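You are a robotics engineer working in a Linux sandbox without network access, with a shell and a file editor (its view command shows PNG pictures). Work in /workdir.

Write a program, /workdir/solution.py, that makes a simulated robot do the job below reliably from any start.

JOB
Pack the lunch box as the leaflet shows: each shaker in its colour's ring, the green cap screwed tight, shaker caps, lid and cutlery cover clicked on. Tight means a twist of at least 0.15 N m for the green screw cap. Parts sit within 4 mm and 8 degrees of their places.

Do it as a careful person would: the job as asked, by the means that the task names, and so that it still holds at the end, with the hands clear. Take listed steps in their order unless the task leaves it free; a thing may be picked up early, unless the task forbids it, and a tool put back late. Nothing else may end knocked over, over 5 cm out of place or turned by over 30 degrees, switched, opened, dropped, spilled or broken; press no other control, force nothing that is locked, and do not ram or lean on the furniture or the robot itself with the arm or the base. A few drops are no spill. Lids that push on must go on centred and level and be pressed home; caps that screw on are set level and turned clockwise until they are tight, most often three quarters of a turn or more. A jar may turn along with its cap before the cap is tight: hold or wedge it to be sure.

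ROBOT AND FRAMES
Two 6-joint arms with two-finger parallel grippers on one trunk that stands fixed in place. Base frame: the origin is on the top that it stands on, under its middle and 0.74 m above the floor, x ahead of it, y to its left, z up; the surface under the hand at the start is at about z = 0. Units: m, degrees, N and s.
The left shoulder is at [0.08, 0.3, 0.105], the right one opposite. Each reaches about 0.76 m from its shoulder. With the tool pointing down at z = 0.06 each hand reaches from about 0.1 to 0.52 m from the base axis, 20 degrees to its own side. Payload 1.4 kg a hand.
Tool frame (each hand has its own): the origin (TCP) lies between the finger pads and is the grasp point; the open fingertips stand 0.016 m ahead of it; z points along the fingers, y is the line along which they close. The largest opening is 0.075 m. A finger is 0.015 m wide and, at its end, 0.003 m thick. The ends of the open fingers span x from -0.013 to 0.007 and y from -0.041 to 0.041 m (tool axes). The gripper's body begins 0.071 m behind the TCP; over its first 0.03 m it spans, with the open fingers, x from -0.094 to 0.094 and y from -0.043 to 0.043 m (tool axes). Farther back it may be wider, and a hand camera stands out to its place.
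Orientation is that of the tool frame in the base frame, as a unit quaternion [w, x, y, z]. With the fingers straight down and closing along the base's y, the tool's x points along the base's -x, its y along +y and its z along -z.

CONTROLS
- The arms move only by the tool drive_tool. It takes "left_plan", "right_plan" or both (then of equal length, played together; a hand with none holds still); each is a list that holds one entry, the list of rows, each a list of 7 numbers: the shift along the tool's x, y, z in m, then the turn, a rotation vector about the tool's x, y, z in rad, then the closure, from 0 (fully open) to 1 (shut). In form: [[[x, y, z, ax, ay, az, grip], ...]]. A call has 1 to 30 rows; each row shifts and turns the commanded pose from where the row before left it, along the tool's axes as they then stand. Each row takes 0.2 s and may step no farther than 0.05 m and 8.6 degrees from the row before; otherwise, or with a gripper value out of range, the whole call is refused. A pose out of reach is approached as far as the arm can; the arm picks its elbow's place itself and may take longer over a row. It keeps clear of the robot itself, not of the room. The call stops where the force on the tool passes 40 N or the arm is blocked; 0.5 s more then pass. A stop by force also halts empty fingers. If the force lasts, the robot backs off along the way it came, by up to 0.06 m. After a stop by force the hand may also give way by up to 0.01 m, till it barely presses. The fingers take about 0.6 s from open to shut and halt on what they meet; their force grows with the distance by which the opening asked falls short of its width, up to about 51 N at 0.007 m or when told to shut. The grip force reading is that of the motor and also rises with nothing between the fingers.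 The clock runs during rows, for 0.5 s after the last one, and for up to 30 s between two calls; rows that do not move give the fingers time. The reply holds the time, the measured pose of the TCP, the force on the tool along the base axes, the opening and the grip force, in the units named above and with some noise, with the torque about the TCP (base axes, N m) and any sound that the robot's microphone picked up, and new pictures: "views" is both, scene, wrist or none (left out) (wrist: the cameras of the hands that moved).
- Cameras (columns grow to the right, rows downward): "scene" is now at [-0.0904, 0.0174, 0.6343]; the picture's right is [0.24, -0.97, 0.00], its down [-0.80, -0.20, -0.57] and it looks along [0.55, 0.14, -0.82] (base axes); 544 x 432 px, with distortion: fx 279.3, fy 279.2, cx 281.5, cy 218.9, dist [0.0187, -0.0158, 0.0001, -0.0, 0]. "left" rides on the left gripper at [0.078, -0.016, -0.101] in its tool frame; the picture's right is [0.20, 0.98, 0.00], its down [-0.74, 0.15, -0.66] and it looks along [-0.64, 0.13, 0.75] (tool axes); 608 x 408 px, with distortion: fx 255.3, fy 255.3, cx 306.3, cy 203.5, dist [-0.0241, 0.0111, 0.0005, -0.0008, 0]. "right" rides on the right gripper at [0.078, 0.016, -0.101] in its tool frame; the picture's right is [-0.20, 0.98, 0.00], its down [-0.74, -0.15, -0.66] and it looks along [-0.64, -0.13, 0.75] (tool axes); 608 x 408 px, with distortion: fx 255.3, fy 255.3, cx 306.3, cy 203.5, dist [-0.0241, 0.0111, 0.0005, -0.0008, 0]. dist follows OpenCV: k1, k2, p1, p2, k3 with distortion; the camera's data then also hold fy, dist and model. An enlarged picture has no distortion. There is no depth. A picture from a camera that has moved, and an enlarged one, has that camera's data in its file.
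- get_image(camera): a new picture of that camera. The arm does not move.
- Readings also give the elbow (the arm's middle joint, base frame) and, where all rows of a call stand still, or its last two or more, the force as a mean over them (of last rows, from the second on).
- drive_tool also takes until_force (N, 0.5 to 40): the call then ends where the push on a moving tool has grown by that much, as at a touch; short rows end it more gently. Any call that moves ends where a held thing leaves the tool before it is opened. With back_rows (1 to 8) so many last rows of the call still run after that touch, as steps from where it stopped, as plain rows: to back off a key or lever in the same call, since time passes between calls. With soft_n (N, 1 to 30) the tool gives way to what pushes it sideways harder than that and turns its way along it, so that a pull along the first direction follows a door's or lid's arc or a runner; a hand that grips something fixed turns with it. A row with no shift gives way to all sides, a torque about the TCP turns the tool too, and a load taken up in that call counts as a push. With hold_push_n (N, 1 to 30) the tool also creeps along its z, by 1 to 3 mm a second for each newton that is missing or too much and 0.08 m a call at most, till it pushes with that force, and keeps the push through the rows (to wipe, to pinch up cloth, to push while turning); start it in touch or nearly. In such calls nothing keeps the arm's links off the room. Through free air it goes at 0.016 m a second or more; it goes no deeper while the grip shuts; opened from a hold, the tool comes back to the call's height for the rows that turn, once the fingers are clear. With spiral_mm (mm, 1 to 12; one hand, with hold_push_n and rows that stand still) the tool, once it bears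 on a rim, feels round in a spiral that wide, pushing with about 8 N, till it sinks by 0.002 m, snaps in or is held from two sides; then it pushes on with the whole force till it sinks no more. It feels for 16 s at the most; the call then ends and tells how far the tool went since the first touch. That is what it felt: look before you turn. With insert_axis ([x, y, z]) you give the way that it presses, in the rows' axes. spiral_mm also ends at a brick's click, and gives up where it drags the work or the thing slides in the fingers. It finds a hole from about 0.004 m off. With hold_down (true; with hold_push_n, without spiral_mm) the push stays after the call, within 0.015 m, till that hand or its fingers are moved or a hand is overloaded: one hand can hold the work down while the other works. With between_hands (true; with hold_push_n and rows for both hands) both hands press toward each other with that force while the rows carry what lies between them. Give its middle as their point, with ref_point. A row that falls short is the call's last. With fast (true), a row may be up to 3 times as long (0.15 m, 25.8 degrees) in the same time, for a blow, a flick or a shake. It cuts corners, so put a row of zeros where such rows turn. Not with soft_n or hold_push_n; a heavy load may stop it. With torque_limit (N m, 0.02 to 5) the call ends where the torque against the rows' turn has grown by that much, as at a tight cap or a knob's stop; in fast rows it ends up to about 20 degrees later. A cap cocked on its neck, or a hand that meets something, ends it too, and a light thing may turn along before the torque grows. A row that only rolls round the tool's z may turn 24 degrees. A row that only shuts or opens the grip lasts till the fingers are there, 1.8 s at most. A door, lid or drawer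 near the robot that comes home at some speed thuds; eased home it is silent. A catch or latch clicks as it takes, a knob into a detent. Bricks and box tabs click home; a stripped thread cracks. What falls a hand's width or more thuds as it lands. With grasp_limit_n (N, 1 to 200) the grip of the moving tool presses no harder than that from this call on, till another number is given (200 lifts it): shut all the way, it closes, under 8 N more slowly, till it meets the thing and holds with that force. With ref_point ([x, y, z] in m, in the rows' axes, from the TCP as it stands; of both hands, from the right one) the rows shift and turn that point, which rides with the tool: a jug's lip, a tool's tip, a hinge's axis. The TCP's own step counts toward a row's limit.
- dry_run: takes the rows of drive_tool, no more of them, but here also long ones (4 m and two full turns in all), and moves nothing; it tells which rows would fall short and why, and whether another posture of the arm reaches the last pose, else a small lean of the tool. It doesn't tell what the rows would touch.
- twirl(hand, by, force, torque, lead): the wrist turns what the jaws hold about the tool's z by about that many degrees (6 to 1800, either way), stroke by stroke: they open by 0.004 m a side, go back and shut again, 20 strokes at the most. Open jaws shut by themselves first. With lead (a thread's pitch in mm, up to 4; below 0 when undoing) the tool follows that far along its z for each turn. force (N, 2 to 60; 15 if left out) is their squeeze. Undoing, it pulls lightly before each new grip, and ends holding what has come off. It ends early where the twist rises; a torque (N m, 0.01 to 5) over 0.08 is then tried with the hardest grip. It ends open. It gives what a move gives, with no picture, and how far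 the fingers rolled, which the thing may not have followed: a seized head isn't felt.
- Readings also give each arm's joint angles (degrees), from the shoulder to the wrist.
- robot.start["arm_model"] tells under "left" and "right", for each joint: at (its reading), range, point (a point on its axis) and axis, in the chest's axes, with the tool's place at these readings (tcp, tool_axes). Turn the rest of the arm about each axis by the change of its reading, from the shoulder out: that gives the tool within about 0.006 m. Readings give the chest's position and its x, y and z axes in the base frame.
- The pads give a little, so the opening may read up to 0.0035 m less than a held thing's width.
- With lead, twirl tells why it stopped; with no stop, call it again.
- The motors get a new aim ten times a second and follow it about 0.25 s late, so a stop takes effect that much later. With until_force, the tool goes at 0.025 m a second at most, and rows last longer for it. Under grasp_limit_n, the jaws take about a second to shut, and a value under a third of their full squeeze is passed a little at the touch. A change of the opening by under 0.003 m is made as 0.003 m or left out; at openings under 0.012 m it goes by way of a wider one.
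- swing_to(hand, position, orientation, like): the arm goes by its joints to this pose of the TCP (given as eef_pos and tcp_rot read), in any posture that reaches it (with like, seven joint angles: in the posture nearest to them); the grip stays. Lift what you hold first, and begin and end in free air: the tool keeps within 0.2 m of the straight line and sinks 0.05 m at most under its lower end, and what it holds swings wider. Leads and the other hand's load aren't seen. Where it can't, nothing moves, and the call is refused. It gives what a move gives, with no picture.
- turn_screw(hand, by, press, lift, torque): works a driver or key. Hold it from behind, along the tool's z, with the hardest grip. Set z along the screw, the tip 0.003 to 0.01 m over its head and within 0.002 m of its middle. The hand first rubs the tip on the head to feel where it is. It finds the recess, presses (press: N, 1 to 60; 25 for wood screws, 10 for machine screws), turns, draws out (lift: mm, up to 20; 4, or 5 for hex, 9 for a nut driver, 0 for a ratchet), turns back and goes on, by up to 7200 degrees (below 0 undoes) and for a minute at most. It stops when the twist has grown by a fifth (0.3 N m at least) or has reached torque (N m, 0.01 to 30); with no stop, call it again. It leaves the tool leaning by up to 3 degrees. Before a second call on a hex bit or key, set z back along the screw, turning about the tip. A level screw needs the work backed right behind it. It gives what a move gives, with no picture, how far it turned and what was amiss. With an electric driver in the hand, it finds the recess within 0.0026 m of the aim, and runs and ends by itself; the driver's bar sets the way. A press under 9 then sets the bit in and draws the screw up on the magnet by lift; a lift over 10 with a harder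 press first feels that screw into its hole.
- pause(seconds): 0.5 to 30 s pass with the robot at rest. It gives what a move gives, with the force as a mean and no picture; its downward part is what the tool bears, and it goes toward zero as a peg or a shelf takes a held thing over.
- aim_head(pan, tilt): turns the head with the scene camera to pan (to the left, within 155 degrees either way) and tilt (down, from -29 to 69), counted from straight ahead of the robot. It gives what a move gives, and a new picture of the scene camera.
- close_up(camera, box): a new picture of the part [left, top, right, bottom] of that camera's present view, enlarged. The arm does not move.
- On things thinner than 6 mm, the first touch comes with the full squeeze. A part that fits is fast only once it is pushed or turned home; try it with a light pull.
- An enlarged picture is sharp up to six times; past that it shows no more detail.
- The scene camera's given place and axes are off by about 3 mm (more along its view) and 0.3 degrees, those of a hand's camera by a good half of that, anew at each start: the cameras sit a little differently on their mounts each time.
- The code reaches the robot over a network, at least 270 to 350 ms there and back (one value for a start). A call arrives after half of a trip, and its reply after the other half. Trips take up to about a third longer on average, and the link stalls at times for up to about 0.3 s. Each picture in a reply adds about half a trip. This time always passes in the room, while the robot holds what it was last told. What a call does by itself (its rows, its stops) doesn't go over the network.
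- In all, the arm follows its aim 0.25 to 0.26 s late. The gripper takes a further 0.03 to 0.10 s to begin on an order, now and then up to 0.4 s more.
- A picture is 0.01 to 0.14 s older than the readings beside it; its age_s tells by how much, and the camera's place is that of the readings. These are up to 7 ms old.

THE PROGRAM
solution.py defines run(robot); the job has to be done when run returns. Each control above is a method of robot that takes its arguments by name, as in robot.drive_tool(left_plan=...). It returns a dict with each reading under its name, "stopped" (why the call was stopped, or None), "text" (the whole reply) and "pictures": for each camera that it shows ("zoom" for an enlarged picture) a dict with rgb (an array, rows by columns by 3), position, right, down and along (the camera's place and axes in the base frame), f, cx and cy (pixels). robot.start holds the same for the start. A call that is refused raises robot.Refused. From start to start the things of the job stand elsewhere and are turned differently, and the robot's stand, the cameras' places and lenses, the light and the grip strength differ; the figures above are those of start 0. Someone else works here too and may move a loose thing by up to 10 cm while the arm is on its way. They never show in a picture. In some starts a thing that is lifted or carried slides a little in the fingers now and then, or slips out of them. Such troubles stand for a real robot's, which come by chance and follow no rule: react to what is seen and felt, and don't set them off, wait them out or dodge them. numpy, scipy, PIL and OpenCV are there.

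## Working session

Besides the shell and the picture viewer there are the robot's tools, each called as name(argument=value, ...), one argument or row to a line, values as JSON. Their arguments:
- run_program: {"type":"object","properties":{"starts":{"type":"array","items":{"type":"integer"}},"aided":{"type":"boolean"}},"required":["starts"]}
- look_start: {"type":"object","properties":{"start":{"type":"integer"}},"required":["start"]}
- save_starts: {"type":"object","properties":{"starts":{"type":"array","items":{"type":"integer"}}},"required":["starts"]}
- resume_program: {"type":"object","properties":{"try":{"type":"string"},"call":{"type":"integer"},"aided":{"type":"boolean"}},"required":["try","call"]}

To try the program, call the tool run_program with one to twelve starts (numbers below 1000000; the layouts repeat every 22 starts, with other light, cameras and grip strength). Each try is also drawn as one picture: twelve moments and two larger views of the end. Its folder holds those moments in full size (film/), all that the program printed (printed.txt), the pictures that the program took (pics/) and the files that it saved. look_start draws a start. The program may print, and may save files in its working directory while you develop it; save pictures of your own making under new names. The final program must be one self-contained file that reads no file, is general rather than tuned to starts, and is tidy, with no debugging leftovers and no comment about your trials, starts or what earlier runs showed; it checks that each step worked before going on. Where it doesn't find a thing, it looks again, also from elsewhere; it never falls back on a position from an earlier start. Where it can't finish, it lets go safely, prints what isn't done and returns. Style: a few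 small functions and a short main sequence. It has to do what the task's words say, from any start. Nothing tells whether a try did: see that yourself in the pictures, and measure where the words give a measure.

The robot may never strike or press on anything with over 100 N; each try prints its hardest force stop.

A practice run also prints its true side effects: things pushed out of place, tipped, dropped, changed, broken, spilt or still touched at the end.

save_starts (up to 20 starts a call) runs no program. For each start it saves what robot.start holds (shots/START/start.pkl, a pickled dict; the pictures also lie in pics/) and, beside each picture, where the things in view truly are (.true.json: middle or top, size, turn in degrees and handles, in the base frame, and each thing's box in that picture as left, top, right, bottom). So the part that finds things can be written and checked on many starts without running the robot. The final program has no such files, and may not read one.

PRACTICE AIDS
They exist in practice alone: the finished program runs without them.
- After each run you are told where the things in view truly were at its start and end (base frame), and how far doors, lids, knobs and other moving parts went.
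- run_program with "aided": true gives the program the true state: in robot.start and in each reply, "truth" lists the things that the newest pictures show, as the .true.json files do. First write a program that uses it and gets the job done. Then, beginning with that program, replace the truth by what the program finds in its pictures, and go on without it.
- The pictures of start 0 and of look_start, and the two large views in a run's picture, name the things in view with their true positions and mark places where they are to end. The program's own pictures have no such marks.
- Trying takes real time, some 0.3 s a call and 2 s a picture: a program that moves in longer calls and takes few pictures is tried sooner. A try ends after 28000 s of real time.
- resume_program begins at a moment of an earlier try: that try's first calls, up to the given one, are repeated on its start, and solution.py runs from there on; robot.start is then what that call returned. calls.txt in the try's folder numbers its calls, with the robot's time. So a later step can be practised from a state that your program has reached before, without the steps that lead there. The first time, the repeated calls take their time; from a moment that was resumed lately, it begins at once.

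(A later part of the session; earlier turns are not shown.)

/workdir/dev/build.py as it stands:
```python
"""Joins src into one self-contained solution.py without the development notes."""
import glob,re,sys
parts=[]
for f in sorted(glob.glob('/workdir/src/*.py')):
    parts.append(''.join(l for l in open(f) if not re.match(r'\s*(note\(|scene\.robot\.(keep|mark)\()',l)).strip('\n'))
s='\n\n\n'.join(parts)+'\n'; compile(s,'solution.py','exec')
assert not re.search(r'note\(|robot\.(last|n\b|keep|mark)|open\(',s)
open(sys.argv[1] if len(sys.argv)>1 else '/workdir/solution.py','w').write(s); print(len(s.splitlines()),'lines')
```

```bash
cd /workdir; sed -n 40,70p src/a_geometry.py; sed -n 1,109p src/d_fit.py; sed -n 1,56p src/e_kin.py
```

```text
def carried(by, points):
    return np.asarray(points, float) @ by[:3, :3].T + by[:3, 3]


def apart(first, second):
    """How far two poses lie from each other, seen from above."""
    return norm(first[:2, 3] - second[:2, 3])


def heading(vector):
    return np.degrees(np.arctan2(vector[1], vector[0]))


def wrapped(angle, period=360.0):
    return (angle + period / 2) % period - period / 2


def lean(of):
    """The angle between a pose's z axis and the upright."""
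    return np.degrees(np.arccos(np.clip(of[2, 2], -1, 1)))


def level(of, z=None):
    """The upright pose at the same place and with the same heading."""
    return pose((of[0, 3], of[1, 3], of[2, 3] if z is None else z), (0, 0, heading(of[:, 0])))
# ---------------------------------------------------------------- pictures and outline fitting

TINT_AXES = np.float32([[1 / 3, 1 / 3, 1 / 3], [1, -1, 0], [0, -1, 1]])


def tints(rgb):
    """Log brightness, log red over green and log blue over green: light and exposure only add to these."""
    return np.log(np.float32(rgb) + 6) @ TINT_AXES.T


class View:
    """A picture without distortion, with its camera's pose and what of the robot may hide things in it."""

    def __init__(self, picture):
        self.focal = np.array([picture['f'], picture.get('fy', picture['f'])])
        self.centre = np.array([picture['cx'], picture['cy']])
        self.lens = np.array([[self.focal[0], 0, self.centre[0]], [0, self.focal[1], self.centre[1]], [0, 0, 1]])
        self.rgb = picture['rgb']
        if picture.get('dist') is not None:
            self.rgb = cv2.undistort(self.rgb, self.lens, np.array(picture['dist'], float))
        self.size = np.array(self.rgb.shape[1::-1])
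        self.smooth = cv2.GaussianBlur(np.float32(self.rgb), (0, 0), 0.7)
        axes = Rotation.from_matrix(np.c_[picture['right'], picture['down'], picture['along']])
        self.pose = pose(1000 * np.array(picture['position']), axes.as_rotvec(degrees=True))
        self.screens, self._likeness = [], {}

    @cached_property
    def tint(self):
        """The picture's tints less that of the table, which is found as the one that explains most wood and paper."""
        whole = tints(self.smooth)
        ground = self.at_height(np.mgrid[:self.size[1]:8, :self.size[0]:8].transpose(1, 2, 0)[..., ::-1], 0)
        near = norm(ground - (250, 150, 0), axis=2) < 800
        tint = whole[::8, ::8][near | (near.mean() < 0.1)]
        guesses = np.mgrid[0.02:0.33:0.02, -0.5:-0.19:0.02].reshape(2, -1).T
        bare, paper = (cdist(guesses + offset, tint[:, 1:]) < 0.05 for offset in ((0, 0), (-0.1, 0.19)))
        best = ((bare.sum(1) + 0.8 * paper.sum(1) + 20) * np.exp(-50 * ((guesses - (0.18, -0.33)) ** 2).sum(1))).argmax()
        wood = np.r_[np.median(tint[:, 0]) + 0.3, guesses[best]]
        near = tint[(norm(tint[:, 1:] - wood[1:], axis=1) < 0.06) & (tint[:, 0] > wood[0] - 1)]
        return whole - np.float32(np.median(near, 0) if len(near) > 100 else wood)

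    def likeness(self, colour):
        """A picture of how well each pixel matches a colour, from 0 to 100."""
        if colour not in self._likeness:
            tint, spread = np.float32(COLOURS[colour])
            off = cv2.transform(np.square((self.tint - tint) / spread), np.ones((1, 3)))
            self._likeness[colour] = np.int16(100 / (1 + (off / 6) ** 3))
        return self._likeness[colour]

    def shows(self, colour, points):
        """How well the picture matches a colour at rows of points, from 0 to 1; -1 outside the picture."""
        local = cv2.transform(np.float32(points), self.lens @ inv(self.pose)[:3])
        depth = np.maximum(local[..., 2], 1e-3)
        found = cv2.remap(self.likeness(colour), local[..., 0] / depth, local[..., 1] / depth, cv2.INTER_NEAREST, borderValue=-100)
        return found / np.float32(100)

    @property
    def eye(self):
        return self.pose[:3, 3]

    def pixels(self, points):
        local = carried(inv(self.pose), points)
        return local[..., :2] / np.maximum(local[..., 2:], 1e-3) * self.focal + self.centre

    def rays(self, pixels):
        flat = (np.asarray(pixels, float) - self.centre) / self.focal
        rays = np.concatenate([flat, np.ones_like(flat[..., :1])], -1) @ self.pose[:3, :3].T
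        return rays / norm(rays, axis=-1, keepdims=True)

    def at_height(self, pixels, z):
        rays = self.rays(pixels)
        return self.eye + rays * (z - self.eye[2]) / np.minimum(rays[..., 2:], -1e-3)

    def inside(self, pixels, margin=4):
        return ((pixels > margin) & (pixels < self.size - 1 - margin)).all(-1)

    def hidden(self, points):
        ways = np.reshape(points, (-1, 3)) - self.eye
        return cast(self.screens, self.eye, ways / norm(ways, axis=1, keepdims=True))[0] < norm(ways, axis=1)

    def crop(self, points):
        """The box in the picture to enlarge for these points."""
        pixels = np.clip(self.pixels(points), 0, self.size)
        half = self.size * np.clip((np.ptp(pixels, axis=0) + 24) / self.size, 1 / 6, 1).max() / 2
        middle = np.clip((pixels.min(0) + pixels.max(0)) / 2, half, self.size - half)
        return [int(edge) for edge in np.r_[middle - half, middle + half]]

    def sample(self, pixels):
        pixels = np.float32(pixels)
        return cv2.remap(self.smooth, pixels[..., 0], pixels[..., 1], cv2.INTER_LINEAR, borderMode=cv2.BORDER_REPLICATE)


class Outline:
    """The points on a body's edges that a view should show, and the change of colour expected across each."""

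    def __init__(self, view, solids, at, others=(), most=500):
        self.view = view
        points, along = self._edge_points(solids, at, most)
        pixels = view.pixels(carried(at, points))
        across = (view.pixels(carried(at, points + 0.1 * along)) - pixels)[:, ::-1] * (1, -1)
        across /= norm(across, axis=1, keepdims=True) + 1e-9
        depth = norm(carried(at, points) - view.eye, axis=1)
        gap = np.maximum(1.5, 0.4 * view.focal[0] / depth)[:, None]
        rays = view.rays(np.r_[pixels - gap * across, pixels, pixels + gap * across])
        traced = cast([(solids, at), *others, *view.screens], view.eye, rays)
        reach, colour, normal = (np.array(np.split(part, 3)) for part in traced)
        reach = np.minimum(reach, 1e4)
        seam = (colour[0] == colour[2]) & ((normal[0] * normal[2]).sum(1) > 0.95) & (abs(reach[0] - reach[2]) < 4)
        keep = (reach[1] > depth - 1.5) & ~seam & (colour != 'robot').all(0)
        self.points, self.across, self.origin = points[keep], across[keep], pixels[keep]
# ---------------------------------------------------------------- kinematics

SIDE = {'left': 1, 'right': -1}
LOWEST = np.array([-148, -88, 20, -88, 2, -118])
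HIGHEST = np.array([173, 118, 175, 88, 178, 118])
DOWN, HEAD = turn(y=180), (-160, 0, 640, 1)
UPPER_ARM, FOREARM, WRIST_DROP, TOOL = 264.0, (245.0, 60.0), 74.0, (44.0, 0.0, 166.3)


def foot(hand):
    """Where an arm's first axis stands, at the height of the shoulder."""
    return np.array([60.0, 300.0 * SIDE[hand], 105.0])


def links(hand, joints):
    """The poses of shoulder, elbow, wrist, hand and tool."""
    side = SIDE[hand]
    shoulder = pose(foot(hand), (0, 0, -side * joints[0])) @ pose((20, 0, 0), (0, joints[1], 0))
    elbow = shoulder @ pose((0, 0, UPPER_ARM), (0, joints[2] - 90, 0))
    wrist = elbow @ pose((FOREARM[0], 0, FOREARM[1]), (0, joints[3] - 90, 0))
    palm = wrist @ pose((0, 0, -WRIST_DROP), (side * (joints[4] - 90), 0, 0)) @ turn(z=side * joints[5]) @ DOWN
    return shoulder, elbow, wrist, palm, palm @ pose(TOOL)


def tool_at(hand, joints):
    return links(hand, joints)[-1]


def joints_for(hand, tool):
    """The joint angles for a tool pose; beyond the arm's length the elbow comes out below its range."""
    side = SIDE[hand]
    palm = carried(tool, np.negative(TOOL)) - foot(hand)
    yaw = heading(palm)
    axes = turn(z=-yaw) @ tool @ DOWN
    pitch, sway, roll = heading(axes[2::-2, 2]), -np.degrees(np.arcsin(axes[1, 2])), heading(axes[1, 1::-1])
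    out = norm(palm[:2]) - 20 + WRIST_DROP * np.sin(np.radians(pitch))
    up = palm[2] + WRIST_DROP * np.cos(np.radians(pitch))
    upper, fore, span = UPPER_ARM, norm(FOREARM), np.hypot(out, up)
    shoulder = np.degrees(np.arctan2(out, up) - np.arccos(np.clip((upper ** 2 + span ** 2 - fore ** 2) / (2 * upper * span), -1, 1)))
    elbow = np.degrees(np.arccos(np.clip((span ** 2 - upper ** 2 - fore ** 2) / (2 * upper * fore), -1, 1))) + heading(FOREARM)
    elbow -= max(span - upper - fore, 0)
    return np.array([-side * yaw, shoulder, elbow, pitch + 180 - shoulder - elbow, 90 + side * sway, side * roll])


def burden(joints):
    """The torque of the arm's own weight at each joint, in N m."""
    upper, fore, pitch = np.radians(np.cumsum(joints[1:4]) - (0, 90, 180))
    wrist = -1.6 * np.sin(pitch)
    elbow = wrist + 4.9 * np.cos(fore) + 1.45 * np.sin(fore)
    return np.array([0, elbow + 8.1 * np.sin(upper), elbow, wrist, 0.63 * np.cos(np.radians(joints[4])) * np.cos(pitch), 0])


# What the robot's own guard keeps the left arm from: rods, each with its two ends and how much thinner it is than a foot.
RODS = np.array([*(rod for y in (-300, 300) for rod in ((60, y, 0, 60, y, 119, 0), (60, y - 68, 38, 60, y + 68, 38, 14))),
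                 (19, 0, 40, -163, 0, 480, 33), (4, 0, 30, 4, 0, 31, 10), (60, -300, 105, 48, -254, 360, 10)])
```

```bash
cd /workdir; sed -n 50,120p src/i_route.py; cat src/j_calibrate.py src/f_search.py
```

```text
    load = carried(held.offset, held.kind.hem) if held else np.zeros((0, 3))
    return np.r_[points, load], np.r_[margins, np.zeros(len(load))]


def pinch(scene, arm, path):
    """By how much the hand and its load lack room along a path of joint angles: in all, and at the worst."""
    postures = np.concatenate([np.linspace(start, end, int(abs(end - start).max() / 3) + 2) for start, end in zip(path, path[1:])])
    tools = np.array([arm.tool(joints) for joints in postures])
    gaps = room(scene, tools, *outfit(scene, arm), held_by(scene, arm))
    gaps = np.minimum(gaps, [leeway(scene, arm, joints, arm.gape) + 15 for joints in postures])
    gone = np.r_[0, norm(np.diff(tools[:, :3, 3], axis=0), axis=1).cumsum()]
    needed = np.minimum(np.minimum(gaps[0] + 0.1 * gone, gaps[-1] + 0.1 * (gone[-1] - gone)), 18) - 2
    lack = np.maximum(needed - gaps, 0)
    return lack @ lack, lack.max()


def posture_for(arm, tool):
    """A posture for a pose on the way. A nearly straight elbow might flip through."""
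    return np.clip(arm.solve(tool), LOWEST + (2, 2, 8, 2, 2, 2), HIGHEST - 2)


def raised(arm, joints, height, radius):
    """A posture like this one, with the tool at least so high and at most so far out."""
    tool = arm.tool(joints)
    out = tool[:2, 3] - foot(arm.hand)[:2]
    return posture_for(arm, shift(*out * min(radius / norm(out) - 1, 0), max(height - tool[2, 3], 0)) @ tool)


def route(scene, arm, joints):
    """A clear path to a posture, without its end: up, over and down, and bent at random for as long as that helps."""
    ends, tried, chance = (arm.goal, joints), [], np.random.default_rng(0)
    hang, far = outfit(scene, arm)[0][:, 2].max(), apart(*map(arm.tool, ends)) > 100
    for height, radius in product((0, 60, 85, 115, 160, 210)[int(far):], (np.inf, 330)):
        first, last = ([raised(arm, end, height + hang, out) for out in (np.inf, radius)] for end in ends)
        vias = [*first, (first[1] + last[1]) / 2, *last[::-1]]
        tried.append((pinch(scene, arm, [ends[0], *vias, ends[1]]), vias))
        if tried[-1][0][0] == 0:
            return vias
    lack, vias = min(tried, key=lambda item: item[0])
    for which in chance.integers(len(vias), size=300):
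        if lack[1] > 2:
            tool = arm.tool(vias[which])
            tool = pose(tool[:3, 3] + chance.normal(0, 18, 3), (0, 0, chance.normal(0, 15))) @ shift(*-tool[:3, 3]) @ tool
            bent = [*vias[:which], posture_for(arm, tool), *vias[which + 1:]]
            lack, vias = min((lack, vias), (pinch(scene, arm, [ends[0], *bent, ends[1]]), bent), key=lambda item: item[0])
    if lack[1] > 12:
        raise Trouble(f'there is no clear way for the {arm.hand} arm')
    return vias


def stow(scene, arm, posture=TUCKED):
    """Takes an arm out of the way."""
    if abs(arm.goal - posture).max() > 5:
        near, far = (np.r_[max(joints[0], -130), TUCKED[1:]] for joints in (arm.goal, posture))
        arm.follow([*route(scene, arm, near), near, far, posture])
        arm.aim = None


def travel(scene, arm, tool, within=np.inf, onward=SINK):
    """Takes an arm's tool to a pose in free air, from which it is to go on in some direction."""
    stow(scene, other_arm(scene, arm))
    if arm.goal[0] < PARKED[0] + 5:
        stow(scene, arm)
    joints = arm.solve(tool)
    if slack(joints) < -1:
        raise Trouble(f'the {arm.hand} arm cannot reach that far')
    arm.land(tool, within, route(scene, arm, joints) if abs(joints - arm.goal).max() > 3 else (), onward)
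# ---------------------------------------------------------------- calibrating the arms

def in_sight(view, part, within=420):
    """Whether a view shows a part's middle from near by."""
    middle = part.pose[:3, 3] + (0, 0, part.kind.height / 2)
    return norm(middle - view.eye) < within and view.inside(view.pixels(middle), 15) and not view.hidden(middle)[0]


def perches(scene, arm, places):
    """Postures that are well clear of everything, each with the tool's pose and which of some places it has in sight."""
    points, margins = hand_points(arm.hand, WIDEST)
    found = []
    for joints in np.random.default_rng(0).uniform((-110, -10, 25, 35, 65, -100), (110, 70, 135, 85, 115, 100), (3500, 6)):
        tool = arm.tool(joints)
        local = carried(inv(tool @ arm.mount), places)
        seen = (abs(local[:, :2]) < local[:, 2:] * (1.0, 0.65)).all(1) & (norm(local, axis=1) < 380)
        if 95 < tool[2, 3] < 170 and lean(tool @ DOWN) < 40 and scene.beyond(tool[:3, 3]) < 30 and seen.sum() > 1 and crowding(joints, WIDEST) > 25:
            found.append((joints, tool, seen))
    gaps = room(scene, [tool for _, tool, _ in found], points, margins + 20)
    return [perch for perch, gap in zip(found, gaps) if gap > 19]


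def viewpoints(scene, arm, landmarks, count):
    """Some tool poses, as unlike as can be, that have many landmarks in sight."""
    worth = np.array([3 if part.kind.radius > 60 else 1 for part in landmarks])
    found = [(seen @ worth, joints, tool) for joints, tool, seen in perches(scene, arm, [part.pose[:3, 3] for part in landmarks])]
    chosen = [max(found, key=lambda item: item[0])]
    while len(chosen) < count:
        chosen.append(max(found, key=lambda item: min(item[0], 5) * min(norm((item[1] - other[1]) / (2, 1, 1.5, 1.5, 1, 3)) for other in chosen)))
    return [tool for _, _, tool in sorted(chosen, key=lambda item: item[1][0])]


def marks(view, part, at):
    """The points of a part that its fit pins down in a view, and their pixels: the middle, or the ends of a big one."""
    points = part.kind.solids[0].middle[None]
    if part.kind.radius > 60:
        points = Outline(view, part.kind.solids, at, most=100).points
        points = points[np.unique((points[:, :2] @ [[1, 1, -1, -1], [1, -1, 1, -1]]).argmax(0))] if len(points) else points
    return [(view, part, point, pixel) for point, pixel in zip(points, view.pixels(carried(at, points)))]


def damped(miss, tolerance):
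    """A miss that counts for less and less beyond a tolerance."""
    return np.sign(miss) * tolerance * np.sqrt(np.log1p((miss / tolerance) ** 2))


def adjust(arm, sightings):
    """Finds the arm's errors and the landmarks' places that best explain the sightings. Gives the typical miss."""
    views, parts = (list(dict.fromkeys(item[k] for item in sightings)) for k in (0, 1))
    of_view, of_part = ([among.index(item[k]) for item in sightings] for k, among in enumerate((views, parts)))
    points = np.array([part.pose[:3, :3] @ point for _, part, point, _ in sightings])
    places = np.array([part.pose[:3, 3] for part in parts])
    slopes = np.array([(pixel - view.centre) / view.focal for view, _, _, pixel in sightings])
    spread = np.r_[ERROR_SPREAD, np.ravel([(part.doubt, part.doubt, 3 if part.kind.soft else 0.2, 2) for part in parts])]
    sideways = np.r_[np.zeros(len(ERROR_SPREAD)), (1, 1, 0, 1) * len(parts)] > 0

    @lru_cache
    def cameras(errors):
        return inv([arm.camera(view.joints, np.array(errors)) for view in views])[of_view]

    def misses(scaled, tolerance):
        errors, moves = np.split(scaled * spread, [len(ERROR_SPREAD)])
        moves = moves.reshape(-1, 4)
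        turned = Rotation.from_euler('z', moves[of_part, 3], degrees=True).apply(points)
        placed = np.c_[turned + (places + moves[:, :3])[of_part], np.ones(len(points))]
        local = np.einsum('nij,nj->ni', cameras(tuple(USUAL_ERRORS + errors)), placed)
        seen = damped((local[:, :2] / local[:, 2:3] - slopes).ravel() / 0.0025, tolerance)
        return np.r_[seen, np.where(sideways, damped(scaled, tolerance), scaled)]

    scaled = np.zeros(len(spread))
    for tolerance in (12, 2):
        scaled = least_squares(misses, scaled, args=(tolerance,), max_nfev=20).x
    errors, moves = np.split(scaled * spread, [len(ERROR_SPREAD)])
    arm.errors = USUAL_ERRORS + errors
    for view in views:
        arm.place(view)
    return {part: shift(*move[:3]) @ part.pose @ turn(z=move[3]) for part, move in zip(parts, moves.reshape(-1, 4))}, np.median(abs(misses(scaled, 12)[:2 * len(points)]))


def find_fingers(arm, views):
    """Finds where the camera sits on the hand, from the open fingertips in its pictures."""
    views = [copy(view) for view in views]
    for view in views:
        view.pose, view.screens = arm.stated_mount, []
    fit = Fit(views, FINGERTIPS, np.eye(4), (2, 2, 2.5, 0, 0, 0), 5, most=300)
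    note(arm.hand, 'fingers', round(fit.score, 2), twist(fit.pose)[:3].round(1))
    arm.mount = inv(fit.pose) @ arm.stated_mount


def calibrate(scene, arm):
    """Looks at the things from many sides, and finds the errors of the arm that make all the pictures agree."""
    landmarks = [part for part in scene.parts.values() if part.known and part.kind.holds and 'divider' not in part.name]
    views = []
    for tool in viewpoints(scene, arm, landmarks, 12):
        with suppress(Trouble):
            travel(scene, arm, tool)
            views.append(arm.look())
    find_fingers(arm, views[::2])
    pairs = [(view, part) for view in map(arm.place, views) for part in landmarks if in_sight(view, part)]
    found = [(view, part, pick_out(scene, part, [view], 0, part.pose[:2, 3], 45)) for view, part in pairs]
    poses, miss = adjust(arm, [mark for view, part, at in found if at is not None for mark in marks(view, part, at)])
    for span in (6, 2.5):
        sightings = []
        for view, part in pairs:
            loose = (span, span, span, 1, 1, 1) if part.kind.radius > 60 else (span, span, 1, 0, 0, 2)
            fit = Fit([view], part.kind.solids, poses.get(part, part.pose), loose, span, scene.bodies(part), most=250)
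            if fit.score > 0.55:
                sightings += marks(view, part, fit.pose)
        poses, miss = adjust(arm, sightings)
        note(arm.hand, len(sightings), round(miss, 2), arm.errors.round(2))
    for part, at in poses.items():
        part.put(at)
        if len({view for view, seen, _, _ in sightings if seen is part}) > 2:
            part.doubt = 1.5
    orient(scene, views)
# ---------------------------------------------------------------- finding things

def within_reach(points):
    return (np.hypot(points[:, 0] - 60, abs(points[:, 1]) - 300) < 780) & (points[:, 0] > -130)


def vacant(bodies, points):
    """Which points lie outside the hulls of all these bodies."""
    return np.all([(carried(inv(at), points) @ solid.planes[0][:, :3].T + solid.planes[0][:, 3]).max(-1) > 4
                   for solids, at in [*bodies, (STAND, np.eye(4))] for solid in solids], 0)


def rim_match(view, kind, places, z, gap, stride=1):
    """For places (x, y, heading): how well the picture has the kind's colours a gap inside its outline and not outside."""
    angle = np.radians(places[:, 2])
    spin, middle = np.complex64(np.exp(1j * angle))[:, None], np.complex64(places[:, :2] @ (1, 1j))[:, None]
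    pixel = np.hypot(abs(middle - complex(*view.eye[:2])), view.eye[2]) / view.focal[0]
    gap, steps = np.float32(np.maximum(gap, np.minimum(3.5 * pixel, 6))), []
    for colour, points, normals, spans in kind.rims:
        points, normals = (np.complex64(part[::stride] @ (1, 1j)) * spin for part in (points, normals))
        points += middle
        far_side = ((points - complex(*view.eye[:2])) * normals.conj()).real > 0
        heights = np.where(far_side, *np.float32(z + spans[::stride, ::-1].T))
        probes = (points + way * normals for way in (-gap, gap))
        inner, outer = (view.shows(colour, cv2.merge([probe.real, probe.imag, heights])) for probe in probes)
        steps.append(np.where(np.minimum(inner, outer) < 0, 0.2, inner * (1 - 0.9 * outer)))
    return np.hstack(steps).mean(1)


def candidates(view, kind, z, around, radius, count, taken):
    """The best few places of a kind in one picture, each as its match and its pose."""
    stride = max(1, int(0.6 * kind.step * view.focal[0] / norm(view.eye - np.r_[around[:2], 0])))
    coloured = cv2.dilate(view.likeness(kind.rims[0][0])[::stride, ::stride], np.ones((5, 5))) > 50
    spots = view.at_height(np.argwhere(coloured)[:, ::-1] * stride, z + kind.rims[0][3].mean())
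    spots[:, :2] = (spots[:, :2] / kind.step).round() * kind.step
    near = (norm(spots[:, :2] - around[:2], axis=1) < radius + kind.radius) & within_reach(spots)
    spots = np.unique(spots[near].round(2), axis=0)
    spots = spots[~view.hidden(spots)]
    if not len(spots):
        return []
    middle = kind.rims[0][1].mean(0)
    headings = np.arange(0, max(kind.period, 1), np.degrees(1.4 * kind.step / norm(kind.rims[0][1] - middle, axis=1).max()))
    offsets = np.array([np.r_[-turn(z=angle)[:2, :2] @ middle, angle] for angle in headings])
    places = (spots[:, None] * (1, 1, 0) + offsets).reshape(-1, 3)
    for stride, kept in ((4, 1500), (1, 300)):
        batches = np.array_split(places, len(places) // 20000 + 1)
        match = np.concatenate([rim_match(view, kind, batch, z, kind.step, stride) for batch in batches])
        if stride == 1:
            match *= vacant(taken, places * (1, 1, 0) + (0, 0, z + 6))
        best = np.argsort(-match)[:kept]
        places, match = places[best], match[best]
    found = []
    for value, (x, y, angle) in zip(match, places):
        if value > 0.25 and len(found) < count and all(norm(at[:2, 3] - (x, y)) > 5 * kind.step for _, at in found):
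            found.append((value, pose((x, y, z), (0, 0, angle))))
    return found


def search(views, kind, z, around, radius, taken=()):
    """The likely poses of a kind of thing at a height, near a point and outside some bodies. Each comes with its merit
    and the view that shows it; the best is the first."""
    rough = [(value, at, view) for view in views for value, at in candidates(view, kind, z, around, radius, 4, taken)]
    tried, fitted = [], []
    for _, at, view in sorted(rough, key=lambda item: -item[0]):
        if len(tried) == 12 or sum(apart(at, other) < 4 * kind.step for other in tried) > 3:
            continue
        tried.append(at)
        for guess in (at, at @ turn(z=180)) if kind.period == 360 else (at,):
            loose = (2 * kind.step, 2 * kind.step, 0, 0, 0, 6 if kind.period else 0)
            fit = Fit([view], kind.solids, guess, loose, 2 * kind.step, most=250)
            place = np.r_[fit.pose[:2, 3], heading(fit.pose[:, 0])]
            match = rim_match(view, kind, place[None], z, 1 + 0.4 * kind.step)[0]
            if norm(place[:2] - around[:2]) < radius and vacant(taken, carried(fit.pose, 0.6 * kind.hem + (0, 0, 6))).all():
                fitted.append((np.sqrt(match * fit.score), fit.pose, view))
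    return sorted(fitted, key=lambda item: -item[0])
```

```bash
cd /workdir && python3 dev/build.py && python3 tmp/lint.py; wc -l solution.py src/*; ls runs | tail -20
```

```text
2178 lines
unused local calibrate miss
unused local rest scene
unused local click scene
unused local screw scene
[(245, 136), (254, 136), (551, 133), (1214, 148), (1226, 146), (1274, 170), (1340, 138), (1355, 144), (1498, 134), (1590, 140), (1796, 139), (1987, 139)]
  2178 solution.py
    66 src/a_geometry.py
   118 src/b_solids.py
   117 src/c_parts.py
   203 src/d_fit.py
    99 src/e_kin.py
    75 src/f_search.py
   209 src/g_arm.py
   177 src/h_scene.py
   116 src/i_route.py
   115 src/j_calibrate.py
   128 src/k_plan.py
   640 src/l_moves.py
   127 src/m_job.py
  4368 total
047_start153
047_start174
047_start196
047_start47
047_start56
047_start65
047_start78
047_start91
048_start218
048_start231
048_start232
048_start236
048_start238
048_start240
048_start241
048_start245
048_start251
048_start254
048_start262
048_start284
```

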